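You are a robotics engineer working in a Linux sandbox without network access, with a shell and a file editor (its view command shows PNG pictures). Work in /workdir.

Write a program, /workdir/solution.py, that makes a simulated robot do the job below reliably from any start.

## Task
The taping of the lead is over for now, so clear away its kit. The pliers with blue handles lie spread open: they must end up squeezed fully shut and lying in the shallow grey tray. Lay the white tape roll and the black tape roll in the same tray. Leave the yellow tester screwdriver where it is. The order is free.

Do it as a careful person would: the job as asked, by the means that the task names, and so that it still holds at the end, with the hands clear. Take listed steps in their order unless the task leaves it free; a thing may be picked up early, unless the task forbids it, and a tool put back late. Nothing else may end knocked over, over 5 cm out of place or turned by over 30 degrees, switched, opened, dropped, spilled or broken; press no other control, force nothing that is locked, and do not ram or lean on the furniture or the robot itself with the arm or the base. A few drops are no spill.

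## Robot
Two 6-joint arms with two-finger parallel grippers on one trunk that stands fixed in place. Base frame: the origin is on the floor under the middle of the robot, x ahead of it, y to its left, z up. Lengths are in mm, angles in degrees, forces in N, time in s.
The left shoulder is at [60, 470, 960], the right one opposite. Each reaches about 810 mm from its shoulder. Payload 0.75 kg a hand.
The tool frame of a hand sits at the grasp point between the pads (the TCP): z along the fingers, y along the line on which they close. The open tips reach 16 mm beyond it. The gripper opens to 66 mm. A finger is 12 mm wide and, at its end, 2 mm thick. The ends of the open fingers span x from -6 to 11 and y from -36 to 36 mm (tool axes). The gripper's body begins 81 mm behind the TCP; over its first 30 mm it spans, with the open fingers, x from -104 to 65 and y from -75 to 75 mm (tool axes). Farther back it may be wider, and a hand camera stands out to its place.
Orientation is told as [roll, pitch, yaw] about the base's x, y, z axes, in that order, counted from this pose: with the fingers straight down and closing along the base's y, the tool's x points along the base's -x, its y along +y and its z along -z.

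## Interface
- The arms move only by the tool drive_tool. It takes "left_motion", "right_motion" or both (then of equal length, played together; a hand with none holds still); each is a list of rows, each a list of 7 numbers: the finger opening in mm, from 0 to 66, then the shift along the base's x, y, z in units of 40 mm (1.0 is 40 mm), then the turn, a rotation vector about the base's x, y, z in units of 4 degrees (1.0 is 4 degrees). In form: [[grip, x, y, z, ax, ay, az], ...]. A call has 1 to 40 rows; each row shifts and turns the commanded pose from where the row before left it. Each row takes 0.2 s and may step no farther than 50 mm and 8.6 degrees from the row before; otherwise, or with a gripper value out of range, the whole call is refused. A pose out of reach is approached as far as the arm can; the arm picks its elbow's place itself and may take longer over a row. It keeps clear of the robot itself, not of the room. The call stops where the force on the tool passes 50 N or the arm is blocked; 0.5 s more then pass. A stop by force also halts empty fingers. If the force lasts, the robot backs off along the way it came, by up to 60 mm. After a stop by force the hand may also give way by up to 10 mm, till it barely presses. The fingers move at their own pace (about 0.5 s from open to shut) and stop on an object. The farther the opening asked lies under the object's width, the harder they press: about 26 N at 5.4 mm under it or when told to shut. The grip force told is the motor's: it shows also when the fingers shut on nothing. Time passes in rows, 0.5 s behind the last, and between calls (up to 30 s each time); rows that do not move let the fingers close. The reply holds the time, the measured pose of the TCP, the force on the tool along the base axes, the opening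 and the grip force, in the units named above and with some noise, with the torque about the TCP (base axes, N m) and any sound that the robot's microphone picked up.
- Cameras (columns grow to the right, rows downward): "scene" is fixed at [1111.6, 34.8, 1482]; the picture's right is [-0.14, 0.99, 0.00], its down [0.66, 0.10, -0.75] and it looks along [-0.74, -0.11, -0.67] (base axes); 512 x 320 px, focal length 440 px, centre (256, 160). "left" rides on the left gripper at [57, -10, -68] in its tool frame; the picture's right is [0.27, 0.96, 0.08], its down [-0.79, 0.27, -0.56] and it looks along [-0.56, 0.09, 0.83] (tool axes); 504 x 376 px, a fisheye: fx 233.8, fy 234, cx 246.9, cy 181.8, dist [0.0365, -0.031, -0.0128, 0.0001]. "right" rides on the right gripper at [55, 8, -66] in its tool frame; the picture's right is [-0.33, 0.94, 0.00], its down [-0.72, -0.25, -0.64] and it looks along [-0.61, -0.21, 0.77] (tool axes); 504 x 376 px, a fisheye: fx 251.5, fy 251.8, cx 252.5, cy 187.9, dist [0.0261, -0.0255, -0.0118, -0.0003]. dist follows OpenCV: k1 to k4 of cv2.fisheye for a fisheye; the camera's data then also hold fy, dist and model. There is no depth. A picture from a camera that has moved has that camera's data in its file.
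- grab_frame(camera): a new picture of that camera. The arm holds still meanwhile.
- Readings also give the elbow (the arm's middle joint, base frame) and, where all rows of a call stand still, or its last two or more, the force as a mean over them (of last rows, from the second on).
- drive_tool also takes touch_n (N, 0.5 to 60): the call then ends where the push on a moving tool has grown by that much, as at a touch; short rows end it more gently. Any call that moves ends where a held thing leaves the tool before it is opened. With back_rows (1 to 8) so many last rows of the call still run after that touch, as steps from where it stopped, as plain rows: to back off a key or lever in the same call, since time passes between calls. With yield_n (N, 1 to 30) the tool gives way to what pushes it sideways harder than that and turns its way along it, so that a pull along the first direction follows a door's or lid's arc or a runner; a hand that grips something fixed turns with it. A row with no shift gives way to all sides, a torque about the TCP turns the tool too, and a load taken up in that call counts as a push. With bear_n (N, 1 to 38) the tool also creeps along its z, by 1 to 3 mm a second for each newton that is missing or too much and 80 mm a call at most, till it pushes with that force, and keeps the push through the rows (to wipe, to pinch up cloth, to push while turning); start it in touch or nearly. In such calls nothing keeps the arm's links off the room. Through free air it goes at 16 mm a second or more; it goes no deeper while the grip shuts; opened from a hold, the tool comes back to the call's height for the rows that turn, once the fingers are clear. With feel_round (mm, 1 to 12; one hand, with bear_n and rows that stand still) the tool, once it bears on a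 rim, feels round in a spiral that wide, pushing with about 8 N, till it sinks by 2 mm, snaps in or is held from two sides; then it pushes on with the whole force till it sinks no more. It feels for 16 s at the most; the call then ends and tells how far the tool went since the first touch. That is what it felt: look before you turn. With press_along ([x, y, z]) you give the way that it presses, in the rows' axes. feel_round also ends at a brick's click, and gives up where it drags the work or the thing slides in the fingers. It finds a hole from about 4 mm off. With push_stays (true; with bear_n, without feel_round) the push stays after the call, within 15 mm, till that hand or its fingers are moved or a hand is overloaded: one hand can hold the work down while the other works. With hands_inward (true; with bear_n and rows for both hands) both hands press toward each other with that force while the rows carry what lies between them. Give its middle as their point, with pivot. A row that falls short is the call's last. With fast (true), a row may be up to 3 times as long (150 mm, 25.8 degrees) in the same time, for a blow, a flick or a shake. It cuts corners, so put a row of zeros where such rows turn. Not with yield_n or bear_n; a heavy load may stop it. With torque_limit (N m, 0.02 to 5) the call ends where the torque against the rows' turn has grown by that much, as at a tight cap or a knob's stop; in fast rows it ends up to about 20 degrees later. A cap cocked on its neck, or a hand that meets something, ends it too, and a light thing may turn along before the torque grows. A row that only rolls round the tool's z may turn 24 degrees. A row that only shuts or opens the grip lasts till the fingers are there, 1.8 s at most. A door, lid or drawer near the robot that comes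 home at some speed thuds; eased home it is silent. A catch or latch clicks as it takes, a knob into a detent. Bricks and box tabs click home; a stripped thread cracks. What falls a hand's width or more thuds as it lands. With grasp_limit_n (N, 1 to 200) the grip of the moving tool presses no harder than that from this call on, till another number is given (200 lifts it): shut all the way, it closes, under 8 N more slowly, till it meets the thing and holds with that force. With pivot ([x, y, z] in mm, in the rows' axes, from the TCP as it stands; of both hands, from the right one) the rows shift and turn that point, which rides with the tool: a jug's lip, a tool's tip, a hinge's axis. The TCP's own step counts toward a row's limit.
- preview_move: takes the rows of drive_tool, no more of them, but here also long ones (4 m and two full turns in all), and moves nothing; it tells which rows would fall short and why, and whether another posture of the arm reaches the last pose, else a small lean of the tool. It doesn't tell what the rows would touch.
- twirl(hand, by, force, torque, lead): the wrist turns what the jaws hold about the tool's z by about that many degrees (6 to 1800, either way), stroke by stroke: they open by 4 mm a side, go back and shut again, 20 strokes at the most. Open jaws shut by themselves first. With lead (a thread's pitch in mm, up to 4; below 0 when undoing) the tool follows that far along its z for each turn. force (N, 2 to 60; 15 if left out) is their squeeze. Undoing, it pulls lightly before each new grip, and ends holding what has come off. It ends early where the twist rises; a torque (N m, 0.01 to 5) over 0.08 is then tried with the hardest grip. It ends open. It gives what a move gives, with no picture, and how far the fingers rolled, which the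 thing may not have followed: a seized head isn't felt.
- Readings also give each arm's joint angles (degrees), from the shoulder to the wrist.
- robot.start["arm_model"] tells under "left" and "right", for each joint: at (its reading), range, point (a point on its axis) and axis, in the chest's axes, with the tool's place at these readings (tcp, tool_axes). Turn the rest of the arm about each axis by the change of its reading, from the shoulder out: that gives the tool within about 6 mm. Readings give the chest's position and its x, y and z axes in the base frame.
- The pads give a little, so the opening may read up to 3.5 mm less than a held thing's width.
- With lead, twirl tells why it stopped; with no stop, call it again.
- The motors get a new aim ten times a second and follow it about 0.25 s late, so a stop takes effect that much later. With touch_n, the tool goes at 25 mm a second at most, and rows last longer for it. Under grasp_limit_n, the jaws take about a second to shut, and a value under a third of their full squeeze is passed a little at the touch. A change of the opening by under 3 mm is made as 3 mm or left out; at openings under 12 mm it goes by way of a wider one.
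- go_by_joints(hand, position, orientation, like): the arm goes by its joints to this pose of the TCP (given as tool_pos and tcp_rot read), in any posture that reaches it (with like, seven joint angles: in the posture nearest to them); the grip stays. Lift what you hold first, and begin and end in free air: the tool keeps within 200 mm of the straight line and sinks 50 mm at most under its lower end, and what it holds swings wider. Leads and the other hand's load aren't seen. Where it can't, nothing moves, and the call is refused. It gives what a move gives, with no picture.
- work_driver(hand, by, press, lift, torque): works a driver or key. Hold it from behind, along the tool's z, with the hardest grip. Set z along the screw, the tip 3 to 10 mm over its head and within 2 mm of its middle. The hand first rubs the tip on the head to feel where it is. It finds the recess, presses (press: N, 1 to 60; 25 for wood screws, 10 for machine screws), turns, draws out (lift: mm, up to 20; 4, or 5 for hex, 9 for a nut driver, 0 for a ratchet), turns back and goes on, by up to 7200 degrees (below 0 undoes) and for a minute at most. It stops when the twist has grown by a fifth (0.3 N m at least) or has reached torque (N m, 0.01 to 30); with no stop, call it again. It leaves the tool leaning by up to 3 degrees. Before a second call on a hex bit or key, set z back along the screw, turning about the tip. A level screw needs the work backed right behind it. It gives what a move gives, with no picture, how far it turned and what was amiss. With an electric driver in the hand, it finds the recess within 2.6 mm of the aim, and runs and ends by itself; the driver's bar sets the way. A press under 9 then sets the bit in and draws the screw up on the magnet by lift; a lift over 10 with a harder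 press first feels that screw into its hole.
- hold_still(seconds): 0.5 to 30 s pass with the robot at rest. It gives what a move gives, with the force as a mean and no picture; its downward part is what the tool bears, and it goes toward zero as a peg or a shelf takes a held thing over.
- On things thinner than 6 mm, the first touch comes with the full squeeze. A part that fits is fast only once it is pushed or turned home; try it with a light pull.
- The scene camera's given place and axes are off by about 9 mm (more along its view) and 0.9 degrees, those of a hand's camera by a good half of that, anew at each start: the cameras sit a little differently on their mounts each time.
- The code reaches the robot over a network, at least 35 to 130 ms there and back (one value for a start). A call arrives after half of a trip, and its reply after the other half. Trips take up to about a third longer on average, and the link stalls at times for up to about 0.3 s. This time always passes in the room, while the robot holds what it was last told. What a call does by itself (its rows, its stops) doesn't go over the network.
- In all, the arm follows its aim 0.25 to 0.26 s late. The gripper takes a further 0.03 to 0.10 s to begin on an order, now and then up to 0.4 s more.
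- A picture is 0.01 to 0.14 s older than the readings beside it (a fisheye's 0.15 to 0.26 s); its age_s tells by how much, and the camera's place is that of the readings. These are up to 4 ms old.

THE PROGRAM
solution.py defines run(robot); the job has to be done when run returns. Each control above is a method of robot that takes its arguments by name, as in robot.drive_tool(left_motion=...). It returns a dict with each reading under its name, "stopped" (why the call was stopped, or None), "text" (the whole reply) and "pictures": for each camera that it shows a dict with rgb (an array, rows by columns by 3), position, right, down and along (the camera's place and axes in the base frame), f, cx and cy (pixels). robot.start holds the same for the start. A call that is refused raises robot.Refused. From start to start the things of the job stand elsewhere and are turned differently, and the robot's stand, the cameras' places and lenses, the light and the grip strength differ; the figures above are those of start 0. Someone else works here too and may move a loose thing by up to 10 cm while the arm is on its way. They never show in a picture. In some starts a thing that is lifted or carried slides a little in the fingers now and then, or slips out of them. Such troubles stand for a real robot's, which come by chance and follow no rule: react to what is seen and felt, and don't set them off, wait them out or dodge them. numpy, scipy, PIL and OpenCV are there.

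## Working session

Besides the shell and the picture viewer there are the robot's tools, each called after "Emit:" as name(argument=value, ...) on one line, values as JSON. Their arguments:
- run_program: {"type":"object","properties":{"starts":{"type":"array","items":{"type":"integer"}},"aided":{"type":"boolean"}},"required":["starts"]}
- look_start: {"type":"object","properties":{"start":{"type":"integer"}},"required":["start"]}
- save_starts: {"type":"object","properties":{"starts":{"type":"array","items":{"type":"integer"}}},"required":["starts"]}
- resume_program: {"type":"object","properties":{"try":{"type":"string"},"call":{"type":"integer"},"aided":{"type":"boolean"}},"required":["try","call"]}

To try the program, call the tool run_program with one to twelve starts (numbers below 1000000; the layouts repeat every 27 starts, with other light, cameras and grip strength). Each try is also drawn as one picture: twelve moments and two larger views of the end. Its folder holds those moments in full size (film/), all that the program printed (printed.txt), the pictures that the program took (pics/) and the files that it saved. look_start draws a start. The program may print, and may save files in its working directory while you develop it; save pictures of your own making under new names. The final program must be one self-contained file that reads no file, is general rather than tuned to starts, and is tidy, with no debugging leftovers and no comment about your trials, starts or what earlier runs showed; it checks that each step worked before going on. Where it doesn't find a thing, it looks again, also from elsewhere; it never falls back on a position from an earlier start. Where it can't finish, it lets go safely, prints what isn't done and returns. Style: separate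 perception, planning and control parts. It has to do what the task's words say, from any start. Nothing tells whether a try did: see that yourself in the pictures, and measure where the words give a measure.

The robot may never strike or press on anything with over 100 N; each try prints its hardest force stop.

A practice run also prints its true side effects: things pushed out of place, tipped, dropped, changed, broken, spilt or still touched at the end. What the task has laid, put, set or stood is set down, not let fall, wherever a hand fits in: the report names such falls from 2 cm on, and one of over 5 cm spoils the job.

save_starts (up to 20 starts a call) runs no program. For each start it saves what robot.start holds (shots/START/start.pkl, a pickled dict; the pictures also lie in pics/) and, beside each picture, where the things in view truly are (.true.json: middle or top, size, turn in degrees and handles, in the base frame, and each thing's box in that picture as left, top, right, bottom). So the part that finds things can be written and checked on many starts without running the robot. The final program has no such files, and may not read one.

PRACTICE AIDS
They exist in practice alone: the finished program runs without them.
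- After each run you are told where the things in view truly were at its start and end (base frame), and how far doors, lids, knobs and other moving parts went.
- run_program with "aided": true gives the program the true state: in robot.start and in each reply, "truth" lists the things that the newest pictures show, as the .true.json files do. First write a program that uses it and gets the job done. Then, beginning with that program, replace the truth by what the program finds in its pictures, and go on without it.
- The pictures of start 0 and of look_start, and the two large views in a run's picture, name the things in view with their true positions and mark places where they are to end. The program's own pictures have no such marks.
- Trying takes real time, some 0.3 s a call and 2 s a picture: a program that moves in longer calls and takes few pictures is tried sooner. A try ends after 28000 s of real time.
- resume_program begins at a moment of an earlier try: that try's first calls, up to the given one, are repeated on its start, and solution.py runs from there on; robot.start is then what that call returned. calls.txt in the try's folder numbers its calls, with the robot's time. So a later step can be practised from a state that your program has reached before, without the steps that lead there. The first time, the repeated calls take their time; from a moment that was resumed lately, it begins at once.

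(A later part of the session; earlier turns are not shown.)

```bash
cd /workdir && cat src/e_plan.py
```

```text
# ======================================================================================
# Planning
# ======================================================================================

CARRY_HEIGHT = 38.0     # of a carried thing's underside over the bench: well over the tray's rim
RELAY_COST = 8.0        # of putting a thing down on the way, for the other arm to take over
SLIDE_COST = 3.0        # of shifting the pliers on the bench before they are picked up
# The gripper's body in the tool frame.
HAND_BODY = np.array([*product((-25, 25), (-75, -40, 0, 40, 75), (-81, -111)),
                      *product((-104, -65), (-28, 28), (-81, -130))], float)


def beyond(value, limit, unit):
    """A cost that grows with the square of how far a value passes its limit."""
    return (np.maximum(value - limit, 0.0) / unit) ** 2


class Kinematics:
    """One arm with its elbow up. Its joints: swing, shoulder lift, elbow bend and the wrist's three."""

    TOOL_ON_STRAIGHT_WRIST = turn("y", 90.0)

    def __init__(self, model, chest):
        shoulder, elbow, wrist = np.array(model["point"])[[1, 3, 5]]
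        self.shoulder = shoulder + chest
        self.upper, self.fore = length(elbow - shoulder), length(wrist - elbow)
        self.hand = length(model["tcp"] - wrist)

    def wrist(self, position, rotation):
        """The wrist's middle, from the shoulder."""
        return position - self.hand * rotation[..., 2] - self.shoulder

    def joints(self, position, rotation):
        wrist = self.wrist(position, rotation)
        span = length(wrist)
        at_shoulder, at_wrist = (np.degrees(np.arccos(np.clip((a * a + span ** 2 - b * b) / (2 * a * span), -1, 1)))
                                 for a, b in ((self.upper, self.fore), (self.fore, self.upper)))
        swing, rise = bearing(wrist), np.degrees(np.arcsin(wrist[..., 2] / span))
        bent = turn("y", rise - at_wrist) @ turn("z", -swing) @ rotation @ self.TOOL_ON_STRAIGHT_WRIST.T
        return np.stack([swing, rise + at_shoulder, at_shoulder + at_wrist,
                         np.degrees(np.arctan2(bent[..., 1, 0], -bent[..., 2, 0])),
                         np.degrees(np.arccos(np.clip(bent[..., 0, 0], -1, 1))),
                         np.degrees(np.arctan2(bent[..., 0, 1], bent[..., 0, 2]))], axis=-1)

    def pose(self, joints):
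        upper = turn("z", joints[0]) @ turn("y", -joints[1])
        fore = upper @ turn("y", joints[2])
        tool = fore @ turn("x", joints[3]) @ turn("y", joints[4]) @ turn("x", joints[5])
        position = self.shoulder + self.upper * upper[:, 0] + self.fore * fore[:, 0] + self.hand * tool[:, 0]
        return position, tool @ self.TOOL_ON_STRAIGHT_WRIST

    def strain(self, position, rotation):
        """0 for an easy pose, more near full stretch, a straight wrist or a joint's end; inf past them."""
        swing, lift, bend, roll, pitch, twist = np.moveaxis(self.joints(position, rotation), -1, 0)
        spare = self.upper + self.fore - length(self.wrist(position, rotation))
        cost = (beyond(-spare, -45, 15) + beyond(-spare, -24, 4) + beyond(-pitch, -28, 8) + beyond(-lift, -18, 5)
                + beyond(abs(roll), 35, 20) + beyond(abs(twist), 120, 30) + (twist / 200) ** 2)
        possible = ((spare > 9) & (lift > 12) & (bend < 155) & (pitch > 12) & (pitch < 120)
                    & (abs(swing) < 120) & (abs(roll) < 85) & (abs(twist) < 167))
        return np.where(possible, cost, np.inf)

    def way(self, start, end, shares, loaded=False):
        """Poses between two: round the shoulder, at an even climb, never through the twist's dead end.

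        A loaded hand turns its tilt along with its twist, which keeps the load level.
        """
        order = "ZXY" if loaded else "XYZ"

        def unfold(position, rotation):
            wrist = self.wrist(position, rotation)
            local = Rotation.from_matrix(turn("z", -bearing(wrist)) @ rotation @ FINGERS_DOWN)
            return np.r_[bearing(wrist), length(wrist[:2]), position[2], local.as_euler(order, degrees=True)]

        first, last = unfold(*start), unfold(*end)
        swing, radius, z, *angles = (first + np.outer(shares, last - first)).T
        local = Rotation.from_euler(order, np.transpose(angles), degrees=True)
        rotations = turn("z", swing) @ local.as_matrix() @ FINGERS_DOWN
        xy = self.shoulder[:2] + radius[:, None] * heading(swing) + self.hand * rotations[:, :2, 2]
        return at_height(xy, z), rotations


@dataclass(frozen=True)
class Hold:
    """The tool's pose in the frame of the thing that it holds."""
    offset: np.ndarray
    rotation: np.ndarray

    @classmethod
    def astride(cls, thing, place, twist, pitch):
        """The pads on both sides of a place in the thing's frame, with the fingertips on the ground."""
        rotation = turn("z", twist) @ turn("y", -pitch) @ FINGERS_DOWN
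        height = -np.min(FINGER_OUTLINE[2:4] @ rotation[2])
        depth = (thing.height / 2 - height - PAD_MIDDLE * rotation[2, 0]) / rotation[2, 2]
        return cls(at_height([*place, 0.0] - rotation @ [PAD_MIDDLE, 0.0, depth], height), rotation)

    @classmethod
    def of(cls, thing, position, rotation):
        return cls((position - thing.middle) @ thing.attitude, thing.attitude.T @ rotation)

    def pose(self, middle, yaw, lean=LEVEL):
        attitude = from_rotvec([*lean, 0.0]) @ turn("z", yaw)
        return middle + attitude @ self.offset, attitude @ self.rotation

    def heeled(self, angle):
        """Stands in for this hold where the thing is tipped about its length by this angle."""
        return Hold(turn("x", angle) @ self.offset, turn("x", angle) @ self.rotation)

    def carried(self, thing, position, rotation):
        """The thing where it is when the tool has this pose."""
        attitude = rotation @ self.rotation.T
        return thing.posed(position - attitude @ self.offset, attitude)


class Surroundings:
    """What a hand has to keep off: the tray's walls, other things, unknown clutter, the robot's own deck."""

    STEP, REACH = 2.0, 600.0
    CLUTTER_HEIGHT = 75.0
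    DECK_FRONT, DECK_TOP = 100.0, -40.0     # from a shoulder

    def __init__(self, workplace, thing, views=()):
        self.tray = tray = workplace.tray
        self.bench = tray.middle[2]
        self.grid = level_grid((tray.middle + thing.middle) / 2, self.REACH, self.STEP, self.bench)
        room = tray.room(self.grid)
        low = (np.abs(room + tray.WALL / 2) < tray.WALL / 2 + 0.5) | self._covered_by(workplace.others(thing.name))
        self.low_gap = self._gap_to(low)
        bare, compared = bare_bench(views, self.grid)
        bare = (bare | (self._gap_to(self._covered_by([thing])) < 18)) & (room < 0)
        self.bare = ndimage.binary_closing(bare, iterations=5)
        explained = bare | (self.low_gap < 18) | (room > 0)
        self.clutter_gap = self._gap_to(ndimage.binary_opening(compared & ~explained, iterations=6))

    def _covered_by(self, things):
        mask = np.zeros(self.grid.shape[:2], np.uint8)
        for thing in things:
            for centre, radius in zip(*thing.discs()):
                cv2.circle(mask, self._cells(centre).tolist(), round(radius / self.STEP), 1, -1)
        return mask > 0

    def _gap_to(self, mask):
        return self.STEP * np.minimum(cv2.distanceTransform((~mask).astype(np.uint8), cv2.DIST_L2, 5), len(mask))

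    def _cells(self, points):
        cells = np.rint((points[..., :2] - self.grid[0, 0, :2]) / self.STEP).astype(int)
        return np.clip(cells, 0, len(self.grid) - 1)

    def read(self, chart, points):
        cells = self._cells(points)
        return chart[cells[..., 1], cells[..., 0]]

    def room_for(self, thing):
        """How far the thing lies from the tray's walls and from the other things."""
        centres, radii = thing.discs()
        return np.min(self.read(self.low_gap, centres) - radii)

    def hand_cost(self, arm, position, rotation, opening):
        """How tightly the hand fits at these poses; inf if the tray's wall stands between the fingers."""
        camera = arm.eye.seat - 8 * arm.eye.seat_axes[2] + 16 * np.vstack([np.eye(3), -np.eye(3)])
        shape = np.vstack([finger_corners(opening, -1), finger_corners(opening, 1), camera, HAND_BODY])
        points = position[:, None] + shape @ np.swapaxes(rotation, -1, -2)
        height = points[..., 2] - self.bench
        from_deck = points - arm.kinematics.shoulder - [self.DECK_FRONT, 0.0, self.DECK_TOP]
        low = np.maximum(self.read(self.low_gap, points), 2 * (height - self.tray.height))
        clutter = np.maximum(self.read(self.clutter_gap, points), height - self.CLUTTER_HEIGHT)
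        deck = from_deck[..., [0, 2]].max(axis=-1)
        cost = (beyond(-low.min(axis=1), -12, 2) + beyond(-deck.min(axis=1), -15, 2)
                + beyond(-clutter.min(axis=1), -15, 5) + 0.5 * np.sum(np.minimum(low, clutter) < 1, axis=1)
                + beyond(-height[:, -len(camera) - len(HAND_BODY):].min(axis=1), -22, 3))
        return np.where(self._astride_wall(position, rotation, opening), np.inf, cost)

    def _astride_wall(self, position, rotation, opening):
        tips = np.array([position + rotation @ [PAD_MIDDLE, side * (opening / 2 + 1), TIP_REACH] for side in (-1, 1)])
        room = self.tray.room(tips)
        return ((room.min(axis=0) < 0) & (room.max(axis=0) > -self.tray.WALL)
                & (tips[..., 2].max(axis=0) < self.bench + self.tray.height - 6))

    def tray_places(self, step):
        ticks = [np.arange(-(half // step), half // step + 1) * step for half in self.tray.size / 2 - 25]
        local = at_height(np.array(list(product(*ticks))), self.tray.WALL)
        return self.tray.middle + local @ turn("z", self.tray.yaw).T

    def tray_spots(self, thing):
        """Places and turns in which the thing lies free in the tray, and how tight each is."""
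        yaws = self.tray.yaw + np.arange(0, 360, 15 if isinstance(thing, Roll) else 5)
        return self._spots(thing, self.tray_places(6), yaws, np.minimum(self.low_gap, self.tray.room(self.grid)), 4)

    def bench_spots(self, thing):
        """The same for bare bench, where a thing can be put down on its way."""
        gap = np.minimum(self.low_gap, self._gap_to(~self.bare))
        return self._spots(thing, self.grid[::8, ::8][gap[::8, ::8] > 30], thing.yaw + np.arange(0, 360, 15), gap, 10)

    def _spots(self, thing, middles, yaws, gap, least):
        turned, radii = footprints(thing, yaws)
        room = np.array([np.min(self.read(gap, middles[:, None] + discs) - radii, axis=1) for discs in turned])
        which_yaw, which_middle = np.nonzero(room > least)
        return middles[which_middle], yaws[which_yaw], beyond(-room[room > least], -least - 12, 3)


def footprints(thing, yaws):
    """The thing's discs, from its middle, at each of these turns; and their radii."""
    centres, radii = thing.posed(np.zeros(3), np.eye(3)).discs()
    return centres @ np.swapaxes(turn("z", yaws), -1, -2), radii


def as_held(thing):
    """The thing as it is once the fingers have closed on it."""
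    return replace(thing, spread=0.0) if isinstance(thing, Pliers) else thing


def grip_width(thing):
    """About what the fingers read when they hold the thing."""
    return 2 * thing.radius if isinstance(thing, Roll) else 38 * thing.scale


def release_opening(width):
    return min(width + 10.0, FULL_OPENING)


def cheapest(arm, poses, costs, surroundings, opening):
    """The best of these poses of the hand: its whole cost and its index."""
    positions, rotations = poses
    costs = costs + np.maximum(arm.strain(positions, rotations), arm.strain(positions + CARRY_HEIGHT * UP, rotations))
    order = np.argsort(costs)
    best = (np.inf, None)
    for batch in np.array_split(order, 1 + len(order) // 600):
        if len(batch) == 0 or costs[batch[0]] >= best[0]:
            break
        totals = costs[batch] + surroundings.hand_cost(arm, positions[batch], rotations[batch], opening)
        if totals.min() < best[0]:
            best = (totals.min(), batch[totals.argmin()])
    return best


@dataclass(frozen=True)
class Transfer:
    cost: float
    arm: "Arm"
    hold: Hold = None
    pick_yaw: float = 0.0
    opening: float = FULL_OPENING
    goal: Thing = None
    kind: str = "to tray"       # or "relay" or "slide"


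def awkwardness(pitch):
    return (pitch / 15) ** 2


def roll_costs(arm, places, surroundings):
    """How hard it is for the arm to lay a roll at each of these places."""
    roll = Roll(name="white roll", middle=places[0])
    costs = []
    for pitch, yaw in product((0, 15, 25, 35), range(0, 360, 20)):
        position, rotation = Hold.astride(roll, roll.waist, 0, pitch).pose(places, np.full(len(places), yaw))
        costs.append(awkwardness(pitch) + arm.strain(position, rotation)
                     + surroundings.hand_cost(arm, position, rotation, release_opening(grip_width(roll))))
    room = surroundings.read(surroundings.low_gap, places) - roll.radius
    return np.min(costs, axis=0) + beyond(-room, -16, 3)


def leaving_room(thing, later_arms, arms, surroundings):
    """The spots in the tray, each dearer by how hard it leaves it for the arms that are yet to bring a roll."""
    middles, yaws, costs = surroundings.tray_spots(thing)
    places = surroundings.tray_places(12)
    discs, radii = footprints(thing, yaws)
    gaps = np.array([np.min(length((discs[:, ::3] + middles[:, None] - place)[..., :2]) - radii[::3], axis=1)
                     for place in places]) - Roll.USUAL_RADIUS
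    between = beyond(-length(places[:, None] - places), -2 * Roll.USUAL_RADIUS - 22, 4)
    direct = {arm: roll_costs(arm, places, surroundings) for arm in arms}
    otherwise = np.minimum(np.min(list(direct.values()), axis=0), 100.0) + RELAY_COST
    total = np.zeros_like(gaps)
    for count, arm in enumerate(later_arms):
        if count:
            total = np.array([np.min(total + row[:, None], axis=0) for row in between])
        total += np.minimum(direct[arm], otherwise)[:, None] + beyond(-gaps, -24, 4)
    extra = total.min(axis=0)
    return middles, yaws, costs + extra - extra.min(initial=np.inf)


def grips_at(arm, thing, place, twists, opening, surroundings):
    """The ways to take the thing at a place in its frame, as transfers without a goal; the easiest first."""
    yaws = np.arange(0.0, 360.0, 10.0) if isinstance(thing, Roll) else np.array([thing.yaw])
    found = []
    for twist, pitch in product(twists, range(-25, 45, 5)):
        hold = Hold.astride(thing, place, twist, pitch)
        positions, rotations = hold.pose(thing.middle, yaws, thing.lean)
        cant = np.degrees(np.arcsin(rotations[:, 2, 1]))
        costs = awkwardness(pitch) + abs(wrap(twist)) / 90 + (cant / 3) ** 2
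        cost, best = cheapest(arm, (positions, rotations), costs, surroundings, opening)
        if cost < np.inf:
            found.append(Transfer(cost, arm, hold, yaws[best], opening))
    return sorted(found, key=lambda grip: grip.cost)


def lifting_grips(arm, thing, surroundings):
    if isinstance(thing, Roll):
        return grips_at(arm, thing, thing.waist, [0], FULL_OPENING, surroundings)
    opening = grip_width(thing) + 16.0 if thing.is_shut else FULL_OPENING
    return grips_at(arm, thing, thing.waist, [0, 180], opening, surroundings)


def grip_cost(arm, thing, surroundings):
    return min((grip.cost for grip in lifting_grips(arm, thing, surroundings)), default=np.inf)


def plan_transfer(arm, thing, spots, surroundings):
    """The easiest way for this arm to bring the thing to one of the spots; its cost is inf if there is none.

    Pliers may be laid heeled over a little, which lengthens the reach.
    """
    middles, yaws, costs = spots
    heels = [0] if isinstance(thing, Roll) else [0, 5, -5, 10, -10]
    best = Transfer(np.inf, arm)
    for heel, grip in product(heels, lifting_grips(arm, thing, surroundings)):
        cost, hold = grip.cost + (heel / 4) ** 2, grip.hold
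        if cost >= best.cost:
            continue
        cost, spot = cheapest(arm, hold.heeled(heel).pose(middles, yaws), cost + costs,
                              surroundings, release_opening(grip_width(thing)))
        if cost >= best.cost:
            continue
        goal = as_held(thing).posed(middles[spot], turn("z", yaws[spot]) @ turn("x", heel))
        height = surroundings.bench + CARRY_HEIGHT
        way = arm.kinematics.way(hold.pose(at_height(thing.middle, height), grip.pick_yaw),
                                 hold.pose(at_height(goal.middle, height), goal.yaw, goal.lean),
                                 np.linspace(0.1, 0.9, 9), loaded=True)
        cost += np.mean(arm.strain(*way) + surroundings.hand_cost(arm, *way, grip_width(thing)))
        if cost < best.cost:
            best = replace(grip, cost=cost, goal=goal)
    return best


def handy_for(arm, thing, spots):
    """The spots, each dearer by how hard it is for this arm to reach the thing there."""
    middles, yaws, costs = spots
    twists = (0, 90, 180, 270) if isinstance(thing, Roll) else (0, 180)
    strains = [arm.strain(*Hold.astride(thing, thing.waist, twist, pitch).pose(middles, yaws)) + awkwardness(pitch)
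               for twist, pitch in product(twists, (0, 15, -15))]
    return middles, yaws, costs + np.min(strains, axis=0)


def plan_relay(first, second, thing, surroundings):
    """The first arm's part in bringing the thing to the tray by way of a spot that both arms reach."""
    spots = handy_for(second, thing, surroundings.bench_spots(as_held(thing)))
    plan = plan_transfer(first, thing, spots, surroundings)
    if plan.cost == np.inf:
        return plan
    rest = plan_transfer(second, replace(plan.goal, lean=LEVEL), surroundings.tray_spots(plan.goal), surroundings)
    return replace(plan, cost=plan.cost + rest.cost + RELAY_COST, kind="relay")


def plan_slide(arm, pliers, surroundings):
    """The easiest way to shift the pliers on the bench to where their handles are easy to grip."""
    plans = [replace(plan, cost=plan.cost + grip_cost(arm, plan.goal, surroundings) + SLIDE_COST, kind="slide")
             for plan in drags(arm, pliers, surroundings)[:1] + pushes(arm, pliers, surroundings)]
    return min(plans, key=lambda plan: plan.cost, default=Transfer(np.inf, arm))


def drags(arm, pliers, surroundings):
    """Ways to take the pliers by their head and draw them a short way; the easiest first."""
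    middles, yaws, costs = handy_for(arm, as_held(pliers), surroundings.bench_spots(pliers))
    change = length((middles - pliers.middle)[:, :2]) + np.abs(wrap(yaws - pliers.yaw))
    middles, yaws, costs = (values[change < 110.0] for values in (middles, yaws, costs + change / 30.0))
    found = []
    for grip in grips_at(arm, pliers, pliers.head, [0, 180], 58.0, surroundings):
        cost, spot = cheapest(arm, grip.hold.pose(middles, yaws), grip.cost + costs, surroundings, 44.0)
        if cost < np.inf:
            found.append(replace(grip, cost=cost, goal=replace(as_held(pliers), middle=middles[spot], yaw=yaws[spot])))
    return sorted(found, key=lambda drag: drag.cost)


def pushes(arm, pliers, surroundings):
    """Ways to set the fingertips beside the pliers' head and push it round."""
    room = min(surroundings.room_for(pliers), 12.0)
    found = []
    for side in (1, -1):
        starts = grips_at(arm, pliers, pliers.head + [0.0, side * 45.0], range(0, 360, 30), 14.0, surroundings)
        for goal in [pliers.swung(side * angle) for angle in (35.0, 45.0) if starts]:
            on_bench = surroundings.read(surroundings.bare, goal.middle + goal.attitude[:, :2] @ goal.head)
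            risk = beyond(-surroundings.room_for(goal), -room, 2) + (1.0 if on_bench else 20.0)
            costs = [start.cost + risk + arm.strain(*start.hold.pose(goal.middle, goal.yaw)) for start in starts]
            found.append(replace(starts[np.argmin(costs)], cost=min(costs), goal=goal))
    return found


def meeting_place(arms, tray):
    """A place ahead of the robot, as far from one shoulder as from the other."""
    middle = np.mean([arm.kinematics.shoulder for arm in arms], axis=0)
    return at_height(middle + [290.0, 0.0, 0.0], tray.middle[2])


def renew_goal(arm, hold, goal, surroundings):
    """The best spot in the tray for the thing as it is held, close to the old goal if that will do."""
    middles, yaws, costs = surroundings.tray_spots(goal)
    change = 0.15 * (length((middles - goal.middle)[:, :2]) + np.abs(wrap(yaws - goal.yaw)))
    poses = hold.pose(middles, yaws, goal.lean)
    _, best = cheapest(arm, poses, costs + change, surroundings, release_opening(arm.width))
    return goal if best is None else replace(goal, middle=middles[best], yaw=yaws[best])


def viewing_pose(arm, target, height, swing):
    """A pose from which the hand's camera has the target in clear sight, swung so many mm to the side."""
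    away = target - arm.kinematics.shoulder
    distance = length(away[:2])
    direction = bearing(away) + np.degrees(swing / distance)
    radii, pitches = np.array(list(product(range(200, 700, 10), range(-20, 25, 5)))).T
    positions = at_height(arm.kinematics.shoulder[:2] + radii[:, None] * heading(direction), target[2] + height)
    rotations = turn("z", direction) @ turn("y", -pitches) @ FINGERS_DOWN
    sight = np.einsum("nij,ni->nj", rotations, target - positions) - arm.eye.seat
    off_fingers = np.degrees(np.arctan2(-sight[:, 0], sight[:, 2]))
    cost = (arm.strain(positions, rotations) + ((off_fingers - 17) / 6) ** 2 + (pitches / 12) ** 2
            + beyond(arm.kinematics.shoulder[0] - positions[:, 0], -190, 15))
    return positions[cost.argmin()], rotations[cost.argmin()]


def arm_balls(kinematics, position, rotation):
    """Balls that cover an arm and its hand: their centres and radii."""
    swing, lift = kinematics.joints(position, rotation)[:2]
    elbow = kinematics.shoulder + kinematics.upper * (turn("z", swing) @ turn("y", -lift))[:, 0]
    corners = [kinematics.shoulder - 40 * UP, elbow, position - kinematics.hand * rotation[:, 2],
               position - 25 * rotation[:, 2]]
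    links = np.vstack([np.linspace(a, b, 10) for a, b in zip(corners, corners[1:])])
    body = position + HAND_BODY @ rotation.T
    return np.vstack([links, body]), np.r_[np.full(len(links), 45.0), np.full(len(body), 25.0)]


def resting_pose(kinematics, height, eye, watched):
    """A pose close to the shoulder in which the arm hides the least of the watched points from eye."""
    outward = np.sign(kinematics.shoulder[1])
    poses = [(at_height(kinematics.shoulder[:2] + radius * heading(outward * swing), height),
              turn("z", outward * swing) @ FINGERS_DOWN)
             for radius, swing in ((230, 10), (230, 35), (230, -15), (380, 10), (380, 35))]

    def hidden(pose):
        centres, radii = arm_balls(kinematics, *pose)
        return render_balls(centres, radii + 30.0, eye, watched, 10.0).mean()

    return min(poses, key=lambda pose: round(hidden(pose), 2))
```

```bash
cd /workdir && cat src/f_control.py src/g_job.py
```

```text
# ======================================================================================
# Control
# ======================================================================================

class JointLag:
    """How far each soft joint rests behind its command: a sag, and friction against its last motion."""

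    def __init__(self):
        friction = np.array([0.1, 1.1, 0.35, 0.15, 0.15, 0.2])
        self.state = np.stack([np.zeros(6), friction], axis=1)
        self.doubt = np.array([np.diag([0.5, 0.3 * value]) ** 2 for value in friction])
        self.limits = (0.3 * friction, 2.5 * friction)

    def expected(self, directions):
        return self.state[:, 0] + directions * self.state[:, 1]

    def forget_sag(self):
        self.doubt[:, 0, 0] += 0.5 ** 2

    def learn(self, directions, lags, travel):
        """One step of a Kalman filter for each joint that was driven."""
        self.doubt += np.diag([0.08 + 0.003 * travel, 0.02 + 0.0005 * travel]) ** 2
        for joint in np.flatnonzero(directions):
            row, doubt = np.array([1.0, directions[joint]]), self.doubt[joint]
            gain = doubt @ row / (row @ doubt @ row + 0.08 ** 2)
            self.state[joint] += gain * (lags[joint] - row @ self.state[joint])
            self.doubt[joint] = doubt - np.outer(gain, row @ doubt)
        self.state[:, 1] = np.clip(self.state[:, 1], *self.limits)


class Arm:
    """One arm. Its poses are the true ones as far as its camera has found them."""

    def __init__(self, robot, name, bench):
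        self.robot, self.name = robot, name
        self.kinematics = Kinematics(robot.start["arm_model"][name], np.array(robot.start["chest position"]))
        self._note(robot.start)
        picture = robot.start["pictures"][name]
        self.eye = HandEye(picture, self.position, self.read_rotation, bench)
        self.eye.take_in(picture, self.width)
        self.lag = JointLag()
        self.command = self.joints
        self.opening = FULL_OPENING

    def _note(self, reply):
        self.position = np.array(reply[f"{self.name}_tool_pos"], float)
        angles = reply[f"{self.name}_tcp_rot"]
        self.read_rotation = Rotation.from_euler("xyz", angles, degrees=True).as_matrix() @ FINGERS_DOWN
        self.joints = self.kinematics.joints(self.position, self.read_rotation)
        self.width = reply[f"{self.name}_width"]
        self.force = np.array(reply[f"{self.name}_wrist_force"], float)

    @property
    def rotation(self):
        return from_rotvec(self.eye.skew) @ self.read_rotation

    @property
    def holds_something(self):
        return self.opening == 0.0 and self.width > 3.0

    def _as_read(self, rotation):
        return from_rotvec(-self.eye.skew) @ rotation

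    def strain(self, position, rotation):
        return self.kinematics.strain(position, self._as_read(rotation))

    def distance_to(self, place):
        return length((place - self.kinematics.shoulder)[:2])

    def look(self, load=None):
        return self.eye.take_in(self.robot.grab_frame(camera=self.name)["pictures"][self.name], self.width, load)

    def _drive(self, commands, rest=1):
        """Send joint commands as rows, then stand still for some; False if the call was stopped."""
        rows = []
        poses = [self.kinematics.pose(joints) for joints in [self.command, *commands]]
        for (position, rotation), (next_position, next_rotation) in zip(poses, poses[1:]):
            shift, spin = next_position - position, to_rotvec(next_rotation @ rotation.T)
            parts = int(max(length(shift) / 48, length(spin) / 8.3)) + 1
            rows += [[self.opening, *(shift / parts / 40), *(spin / parts / 4)]] * parts
        rows = np.array(rows + [[self.opening] + [0.0] * 6] * rest).tolist()
        for first in range(0, len(rows), 40):
            reply = self.robot.drive_tool(**{f"{self.name}_motion": rows[first:first + 40]})
            self._note(reply)
            if reply["stopped"]:
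                print(f"{self.name} arm: {reply['stopped']}")
                self.command = self.joints
                self.lag.forget_sag()
                return False
        self.command = [self.command, *commands][-1]
        return True

    def _lead(self, aims, start):
        """Commands that run ahead of the aims by each joint's lag, and the joints' last directions."""
        commands, directions, mark, lead = [], np.zeros(6), start, self.command - start
        for aim in aims:
            moving = np.abs(aim - mark) > 0.06
            directions, mark = np.where(moving, np.sign(aim - mark), directions), np.where(moving, aim, mark)
            commands.append(aim + np.where(directions == 0, lead, self.lag.expected(directions)))
        return commands, directions

    def _within_reach(self, position, rotation):
        """The position, drawn in toward the shoulder as far as the arm's reach demands."""
        inward = at_height(-heading(bearing(self.kinematics.wrist(position, rotation))), 0.0)
        goals = position + np.arange(0, 400, 2)[:, None] * inward
        spans = length(self.kinematics.wrist(goals, rotation))
        return goals[np.argmax(spans < self.kinematics.upper + self.kinematics.fore - 4)]

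    def move(self, position, rotation=None, pace=30.0, within=6.0):
        """Go to a pose at so many mm a row, correcting till it is near enough; False if stopped."""
        rotation = self.read_rotation if rotation is None else self._as_read(rotation)
        position = self._within_reach(position, rotation)
        goal = (position, rotation)
        for _ in range(4):
            here = (self.position, self.read_rotation)
            positions, rotations = self.kinematics.way(here, goal, np.linspace(0, 1, 9), self.holds_something)
            travel = length(np.diff(positions, axis=0)).sum()
            spin = length(to_rotvec(rotations[1:] @ np.swapaxes(rotations[:-1], 1, 2))).sum()
            count = int(1.4 * max(travel, 4.5 * spin) / pace) + 1 + (travel > 6)
            shares = np.arange(1, count + 1) / count
            eased = shares - 0.4 * np.sin(2 * np.pi * shares) / (2 * np.pi)
            aims = self.kinematics.joints(*self.kinematics.way(here, goal, eased, self.holds_something))
            commands, directions = self._lead(aims, self.joints)
            if not self._drive(commands):
                return False
            if np.abs(self.command - self.joints).max() > 6:
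                self.command = self.joints + self.lag.expected(directions)      # the rows fell short
            else:
                self.lag.learn(directions, self.command - self.joints, travel + 2 * spin)
            askew = length(to_rotvec(rotation @ self.read_rotation.T))
            if length((position - self.position) * [1, 1, 0.6]) < within and askew < 1 + within / 3:
                break
        return True

    def lower(self, position, rotation, past=30.0):
        """Sink toward a pose, and at most so far past it, till something bears the hand; then ease off.

        Each joint keeps one direction, for it would jump if it were reversed.
        Returns how far above the pose the hand came to rest.
        """
        rotation = self._as_read(rotation)
        start, drop = self.joints, max(self.position[2] - position[2], 10.0)
        travel = self.kinematics.joints(self._within_reach(position, rotation), rotation) - start
        directions = np.sign(travel) * (np.abs(travel) > 0.15)
        lead, least = self.command - start, self.lag.expected(0.6 * directions)
        lead = np.where(directions * (least - lead) > 0, least, lead)
        depth, above, stalls = 0.0, drop, 0
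        while depth < drop + past:
            far, before = above > 10.0, self.joints
            step = 3.5 if far else 2.5
            depth += step
            aim = start + travel * depth / drop
            if not self._drive([aim + lead], rest=0):
                break
            stalls = stalls + 1 if depth > 8.0 and self.position[2] - position[2] > above - 0.4 * step else 0
            above = self.position[2] - position[2]
            if stalls > 1 and above - (drop - depth) > (7.5 if far else 3.5):
                self._drive([self.joints + self.lag.expected(np.array([0, -0.7, 0, 0, 0, 0]))], rest=0)
                break
            if far and stalls == 0:
                driven = (directions * (self.joints - before) > 0.05) | (directions * (aim - self.joints) > 0)
                lead += 0.7 * driven * (aim - self.joints)
        return self.position[2] - position[2]

    def rise_to(self, height, pace=20.0):
        """Go straight up till the TCP is at least this high over the bench."""
        z = self.eye.bench + height
        return z < self.position[2] + 8.0 or self.move(at_height(self.position, z), pace=pace)

    def set_fingers(self, opening):
        self.opening = float(opening)
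        self._drive([], rest=3)


# ======================================================================================
# The job
# ======================================================================================

KIT = ("pliers", "white roll", "black roll")
FAR_VIEW, NEAR_VIEW = 230.0, 170.0      # heights of the TCP over the bench
HOVER = 30.0                            # height of the fingertips for the last look before a grip
WORK_REACH = 520.0                      # how far from the middle of the work things are sought


class Setback(Exception):
    """A step didn't work; the hand is empty, and the job goes on from a new look."""
    TRIES = 1       # how many of a thing's tries it uses up


class NotFound(Setback):
    """A search of the whole workplace came to nothing."""
    TRIES = 4


class Job:
    def __init__(self, robot):
        self.robot = robot
        bench = min(robot.start[f"{name}_tool_pos"][2] for name in HANDS) - FAR_VIEW
        self.arms = [Arm(robot, name, bench) for name in HANDS]
        self.out_working = set(self.arms)
        self.workplace = Workplace()
        self.scene = self.without_arms(robot.start["pictures"]["scene"])
        self.doubted = set()

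    # ---- Looking ----------------------------------------------------------------------

    @property
    def bench(self):
        return min((arm.eye for arm in self.arms), key=lambda eye: eye.bench_doubt).bench

    @property
    def work_middle(self):
        """The tray's place or, till that is known, the point that the scene camera is aimed at."""
        if self.workplace.tray:
            return self.workplace.tray.middle
        return self.scene.position + self.scene.axes[2] * (self.bench - self.scene.position[2]) / self.scene.axes[2, 2]

    def without_arms(self, picture):
        view = View(picture)
        for arm in self.arms:
            view = view.without(*arm_balls(arm.kinematics, arm.position, arm.rotation))
        return view

    def make_way(self, worker=None):
        """Bring the arms to rest, except the one that is to work."""
        for arm in self.arms:
            if arm in self.out_working and arm is not worker:
                arm.rise_to(NEAR_VIEW)
                height = max(self.bench + FAR_VIEW + 20.0, arm.kinematics.shoulder[2] + 60.0)
                watched = level_grid(self.work_middle, 300.0, 50.0, self.bench)
                arm.move(*resting_pose(arm.kinematics, height, self.scene.position, watched), within=20.0)
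        self.out_working = {worker}

    def nearest_arm(self, place):
        return min(self.arms, key=lambda arm: arm.distance_to(place))

    def arm_for(self, place):
        """The arm that serves the tray if it reaches this place too, else the one nearest to it."""
        arm = self.nearest_arm(self.workplace.tray.middle)
        return arm if arm.distance_to(place) < 630.0 else self.nearest_arm(place)

    def view(self, arm, place, height, swing):
        """Look at a place with a hand's camera."""
        self.make_way(arm)
        if arm.eye.bench_doubt > 30.0 and self.workplace.tray:
            arm.eye.bench, arm.eye.bench_doubt = self.bench, 10.0
        arm.rise_to(NEAR_VIEW - 50.0)
        arm.opening = FULL_OPENING
        arm.move(*viewing_pose(arm, at_height(place, arm.eye.bench), height, swing), within=15.0)
        view = arm.look()
        if self.workplace.tray:
            self.workplace.follow_tray(view, search=self.workplace.tray.room(place) > 0)
        return view

    def places_to_look(self, name):
        """Where the named thing or the tray may be, the likeliest place first."""
        yield from self.likeliest(name)
        self.make_way()
        scene = self.without_arms(self.robot.grab_frame(camera="scene")["pictures"]["scene"])
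        yield from self.hints(scene, name)[:2]
        around = self.work_middle + at_height(260.0 * heading(np.array([90, -90, 135, -135, 45, -45, 180, 0])), 0.0)
        yield from filter(self.can_view, [self.work_middle, *around])

    def likeliest(self, name):
        """The place where it was last seen, as a list that is empty if it never was."""
        known = self.workplace.things.get(name)
        return [known.middle] if known else self.hints(self.scene, name)[:1]

    def hints(self, scene, name):
        """Places where a picture of the scene camera seems to show the named thing or the tray."""
        near = at_height(self.work_middle, self.bench)
        if name == "tray":
            found = [find_tray(scene, near, WORK_REACH)]
        else:
            found = [thing for thing in find_thing(scene, name, near, WORK_REACH) if thing.is_likely(scene)]
        return [thing.middle for thing in found if thing and self.can_view(thing.middle)]

    def can_view(self, place):
        arm = self.nearest_arm(place)
        return (arm.distance_to(place) < 800.0 and place[0] > arm.kinematics.shoulder[0] + 100.0
                and length((place - self.work_middle)[:2]) < WORK_REACH)

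    def locate_tray(self):
        for place in self.places_to_look("tray"):
            arm = self.nearest_arm(place)
            views = [self.view(arm, place, FAR_VIEW, swing) for swing in (-40.0, 40.0)]
            if arm.eye.knows_bench and self.workplace.measure_tray(views, place):
                return
        raise NotFound("the tray wasn't found")

    def locate(self, name):
        """Get two good views of the thing; returns the arm that took them."""
        for place in self.places_to_look(name):
            arm = self.arm_for(place)
            if self.examine(arm, name, place):
                return arm
        raise NotFound("not found")

    def examine(self, arm, name, place):
        first = self.view(arm, place, FAR_VIEW, -35.0)
        thing = self.workplace.follow(name, [first], place)
        place, height = (thing.middle, NEAR_VIEW) if thing and self.can_view(thing.middle) else (place, FAR_VIEW)
        return self.workplace.follow(name, [first, self.view(arm, place, height, 35.0)], place)

    def check_tray(self, arm):
        """Look again at the tray and at all that ought to lie in it."""
        workplace = self.workplace
        unseen = [thing.name for thing in workplace.things.values() if workplace.in_tray(thing)]
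        views = [self.view(arm, workplace.tray.middle, NEAR_VIEW, -45.0)]
        for swing in (15.0, 75.0, -75.0):
            views.append(self.view(arm, workplace.tray.middle, NEAR_VIEW, swing))
            unseen = [name for name in unseen
                      if not (workplace.follow(name, views, workplace.tray.middle) and workplace.is_stowed(name))]
            if not unseen:
                return
        for name in unseen:
            workplace.lose(workplace.things[name])

    # ---- Handling ---------------------------------------------------------------------

    def choose_transfer(self, viewer, name):
        """The easiest of: either arm straight to the tray, or one arm to where the other takes over.

        Pliers whose handles are hard to get at are first slid to a better place.
        """
        workplace = self.workplace
        thing = workplace.things[name]
        surroundings = Surroundings(workplace, thing, viewer.eye.overviews)
        grip_costs = {arm: grip_cost(arm, thing, surroundings) for arm in self.arms}
        if name == "pliers" and not thing.propped and not workplace.in_tray(thing):
            slide = plan_slide(self.nearest_arm(thing.middle), thing, surroundings)
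            if slide.cost < min(grip_costs.values()):
                return slide
        later_arms = [self.arm_for(place) for roll in self.left_over() if roll not in (name, "pliers")
                      for place in self.likeliest(roll)]
        spots = leaving_room(as_held(thing), later_arms, self.arms, surroundings)
        plans = [plan_transfer(arm, thing, spots, surroundings) for arm in self.arms]
        second, first = sorted(self.arms, key=lambda arm: arm.distance_to(workplace.tray.middle))
        if min(plan.cost for plan in plans) > grip_costs[first] + 2 * RELAY_COST:
            for swing in (-40.0, 40.0):
                self.view(viewer, meeting_place(self.arms, workplace.tray), NEAR_VIEW, swing)
            plans.append(plan_relay(first, second, thing, Surroundings(workplace, thing, viewer.eye.overviews)))
        best = min(plans, key=lambda plan: plan.cost + (plan.arm is not viewer))
        if best.cost == np.inf:
            raise Setback("no arm can bring it to the tray")
        return best

    @staticmethod
    def hover(arm, pose, height, within):
        """Stand over a pose. The last stretch down runs along the fingers, which then sweep the least room."""
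        position, rotation = pose
        above = position + HOVER * rotation[:, 2] / rotation[2, 2] + (height - HOVER) * UP
        if not arm.move(above, rotation, pace=20.0 + within / 2, within=within):
            raise Setback("the arm was stopped on its way")

    def aim(self, plan, planned):
        """Look at the thing from close by; returns the pose in which the hand is to grip it."""
        arm, name = plan.arm, planned.name
        seen = self.workplace.follow(name, [arm.eye.views[-1], arm.look()], planned.middle)
        thing = self.workplace.things[name]
        if thing.distance_to(planned) > 25.0 or not seen and self.doubt_once(name, "close look"):
            raise Setback("no longer where it was seen")
        return plan.hold.pose(thing.middle, plan.pick_yaw + thing.yaw - planned.yaw, planned.lean)

    def reach_for(self, plan, name):
        """Bring the open fingers down beside the thing, with an eye on it; returns how far short they rest."""
        arm, thing = plan.arm, self.workplace.things[name]
        pose = plan.hold.pose(thing.middle, plan.pick_yaw, thing.lean)
        arm.opening = plan.opening
        self.hover(arm, pose, arm.position[2] - pose[0][2], 20.0)
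        for height, within in [(80.0, 8.0)] + 3 * [(HOVER, 1.5)]:
            self.hover(arm, pose, height, within)
            pose = self.aim(plan, thing)
            if height == HOVER and length(np.cross(pose[0] - arm.position, pose[1][:, 2])) < 2.0:
                break
        for _ in range(3):
            above = arm.lower(*pose, past=4.0 if thing.propped else 30.0)
            if above < thing.height / 2:
                return above
            pose = self.aim(plan, thing)
            self.hover(arm, pose, HOVER, 1.5)
        raise Setback("the fingers didn't come to rest beside it")

    def doubt_once(self, *matter):
        """True the first time only: a doubtful step is done over once, and then taken as it comes."""
        is_new = matter not in self.doubted
        self.doubted.add(matter)
        return is_new

    def grip(self, plan, name):
        """Close the fingers with their whole force, which also squeezes the pliers shut; returns the load."""
        is_shallow = self.reach_for(plan, name) > 4.0
        arm, thing = plan.arm, self.workplace.things[name]
        self.workplace.lose(as_held(thing))
        arm.set_fingers(0.0)
        if abs(arm.width - grip_width(thing)) > 12.0 or is_shallow and self.doubt_once(name, "grip"):
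            self.let_go(arm)
            raise Setback("no firm grip")
        if isinstance(thing, Roll):
            return replace(thing, yaw=plan.pick_yaw)
        view = arm.look()
        seen = fit_thing([view], self.workplace.laid_flat(as_held(thing), view.bench))
        return replace(as_held(seen if seen.is_sure and not thing.propped else thing), scale=thing.scale)

    def feel_load(self, arm, load, hold):
        """Note where the load is now, and make sure that the fingers still have it."""
        self.workplace.lose(hold.carried(load, arm.position, arm.rotation))
        if abs(arm.width - grip_width(load)) > 12.0:
            arm.set_fingers(0.0)
        if not arm.holds_something:
            arm.rise_to(NEAR_VIEW - 50.0)
            raise Setback("slipped out of the fingers")

    def carry(self, plan, load):
        """Lift the load and bring it over its goal, looking after each leg; returns the plan as it then stands."""
        arm, hold, goal, workplace = plan.arm, plan.hold, plan.goal, self.workplace
        load = hold.carried(load, arm.position, arm.rotation)
        pose = hold.pose(at_height(load.middle, arm.eye.bench + CARRY_HEIGHT), load.yaw)
        for _ in range(12):
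            arm.rise_to(CARRY_HEIGHT + 10.0, pace=16.0)
            arm.move(*pose, pace=16.0, within=3.0)
            self.feel_load(arm, load, hold)
            view = arm.look(hold.carried(load, arm.position, arm.rotation))
            load = hold.carried(load, arm.position, arm.rotation)
            if isinstance(load, Pliers):
                seen = as_held(fit_thing([view], load, hinges=view.rotation[None, :2, 1]))
                if seen.is_sure and seen.distance_to(load) > 10.0:
                    load, hold = seen, Hold.of(seen, arm.position, arm.rotation)
            if plan.kind == "to tray":
                tray = workplace.tray
                workplace.follow_tray(view.without(*load.hull()), search=workplace.in_tray(load))
                goal = renew_goal(arm, hold, goal.taken_along(tray, workplace.tray), Surroundings(workplace, load))
            pose = hold.pose(at_height(goal.middle, view.bench + CARRY_HEIGHT), goal.yaw, goal.lean)
            shift, spin = length(pose[0] - arm.position), length(to_rotvec(pose[1] @ arm.rotation.T))
            if shift < 10.0 and spin < 6.0:
                break
            legs = np.ceil(max(shift / 130.0, spin / 70.0))
            pose = [part[0] for part in arm.kinematics.way((arm.position, arm.rotation), pose, [1 / legs], loaded=True)]
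        arm.move(*pose, pace=16.0, within=3.0)
        self.feel_load(arm, load, hold)
        return replace(plan, hold=hold, goal=goal)

    def set_down(self, plan, load):
        """Lower the load till it is borne; False if that is so high up that it must rest on something."""
        arm, goal = plan.arm, plan.goal
        ground = self.workplace.laid_flat(goal, arm.eye.bench).middle
        above = arm.lower(*plan.hold.pose(ground, goal.yaw, goal.lean))
        self.feel_load(arm, load, plan.hold)
        return above < (18.0 if isinstance(load, Pliers) else 12.0)

    def deliver(self, plan, load):
        """Lay the load at its goal or, if something lies in the way there, back where it came from."""
        arm = plan.arm
        plan = self.carry(replace(plan, hold=Hold.of(load, arm.position, arm.rotation)), load)
        if not self.set_down(plan, load) and self.doubt_once(load.name, "landing"):
            self.set_down(self.carry(replace(plan, goal=load, kind="relay"), load), load)
        self.let_go(arm)

    def slide(self, plan, name):
        """Drag or push the pliers along the bench by their head; the next look tells how far they came."""
        arm, goal = plan.arm, plan.goal
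        self.reach_for(plan, name)
        arm.set_fingers(0.0)
        hold = Hold.of(self.workplace.things[name], arm.position, arm.rotation)
        self.workplace.lose(goal)
        position, rotation = hold.pose(at_height(goal.middle, arm.eye.bench), goal.yaw)
        arm.move(position + 2.0 * UP, rotation, pace=10.0, within=10.0)
        arm.lower(position - 8.0 * UP, rotation)
        self.let_go(arm)

    @staticmethod
    def let_go(arm):
        arm.set_fingers(release_opening(arm.width))
        arm.rise_to(60.0, pace=10.0)

    def stow(self, name):
        """One try at bringing the thing to the tray, or at least nearer to it."""
        viewer = self.locate(name)
        if self.workplace.is_stowed(name):
            return
        plan = self.choose_transfer(viewer, name)
        if plan.arm is not viewer and not self.examine(plan.arm, name, self.workplace.things[name].middle):
            raise Setback("no longer where it was seen")
        if plan.kind == "slide":
            self.slide(plan, name)
        else:
            self.deliver(plan, self.grip(plan, name))
        if plan.kind == "to tray":
            self.check_tray(plan.arm)

    def left_over(self):
        return [name for name in KIT if not self.workplace.is_stowed(name)]

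    def work(self):
        self.locate_tray()
        tries = dict.fromkeys(KIT, 8)
        while names := [name for name in self.left_over() if tries[name] > 0]:
            try:
                self.stow(names[0])
                tries[names[0]] -= 1
            except Setback as setback:
                print(f"{names[0]}: {setback}")
                tries[names[0]] -= setback.TRIES
        if self.left_over():
            self.check_tray(self.nearest_arm(self.workplace.tray.middle))

    def wind_up(self):
        """Set down whatever is still held, and bring the hands clear."""
        for arm in self.arms:
            if arm.holds_something:
                arm.lower(at_height(arm.position, arm.eye.bench + TIP_REACH), arm.rotation)
                self.let_go(arm)
        self.make_way()


def run(robot):
    job = Job(robot)
    for stage in (job.work, job.wind_up):
        try:
            stage()
        except Exception as trouble:    # whatever ends the work, the hands have to let go and come clear
            print(f"Can't go on: {trouble!r}")
    left_over = job.left_over()
    print("Not done: " + ", ".join(left_over) if left_over else "The shut pliers and both rolls lie in the tray.")
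```

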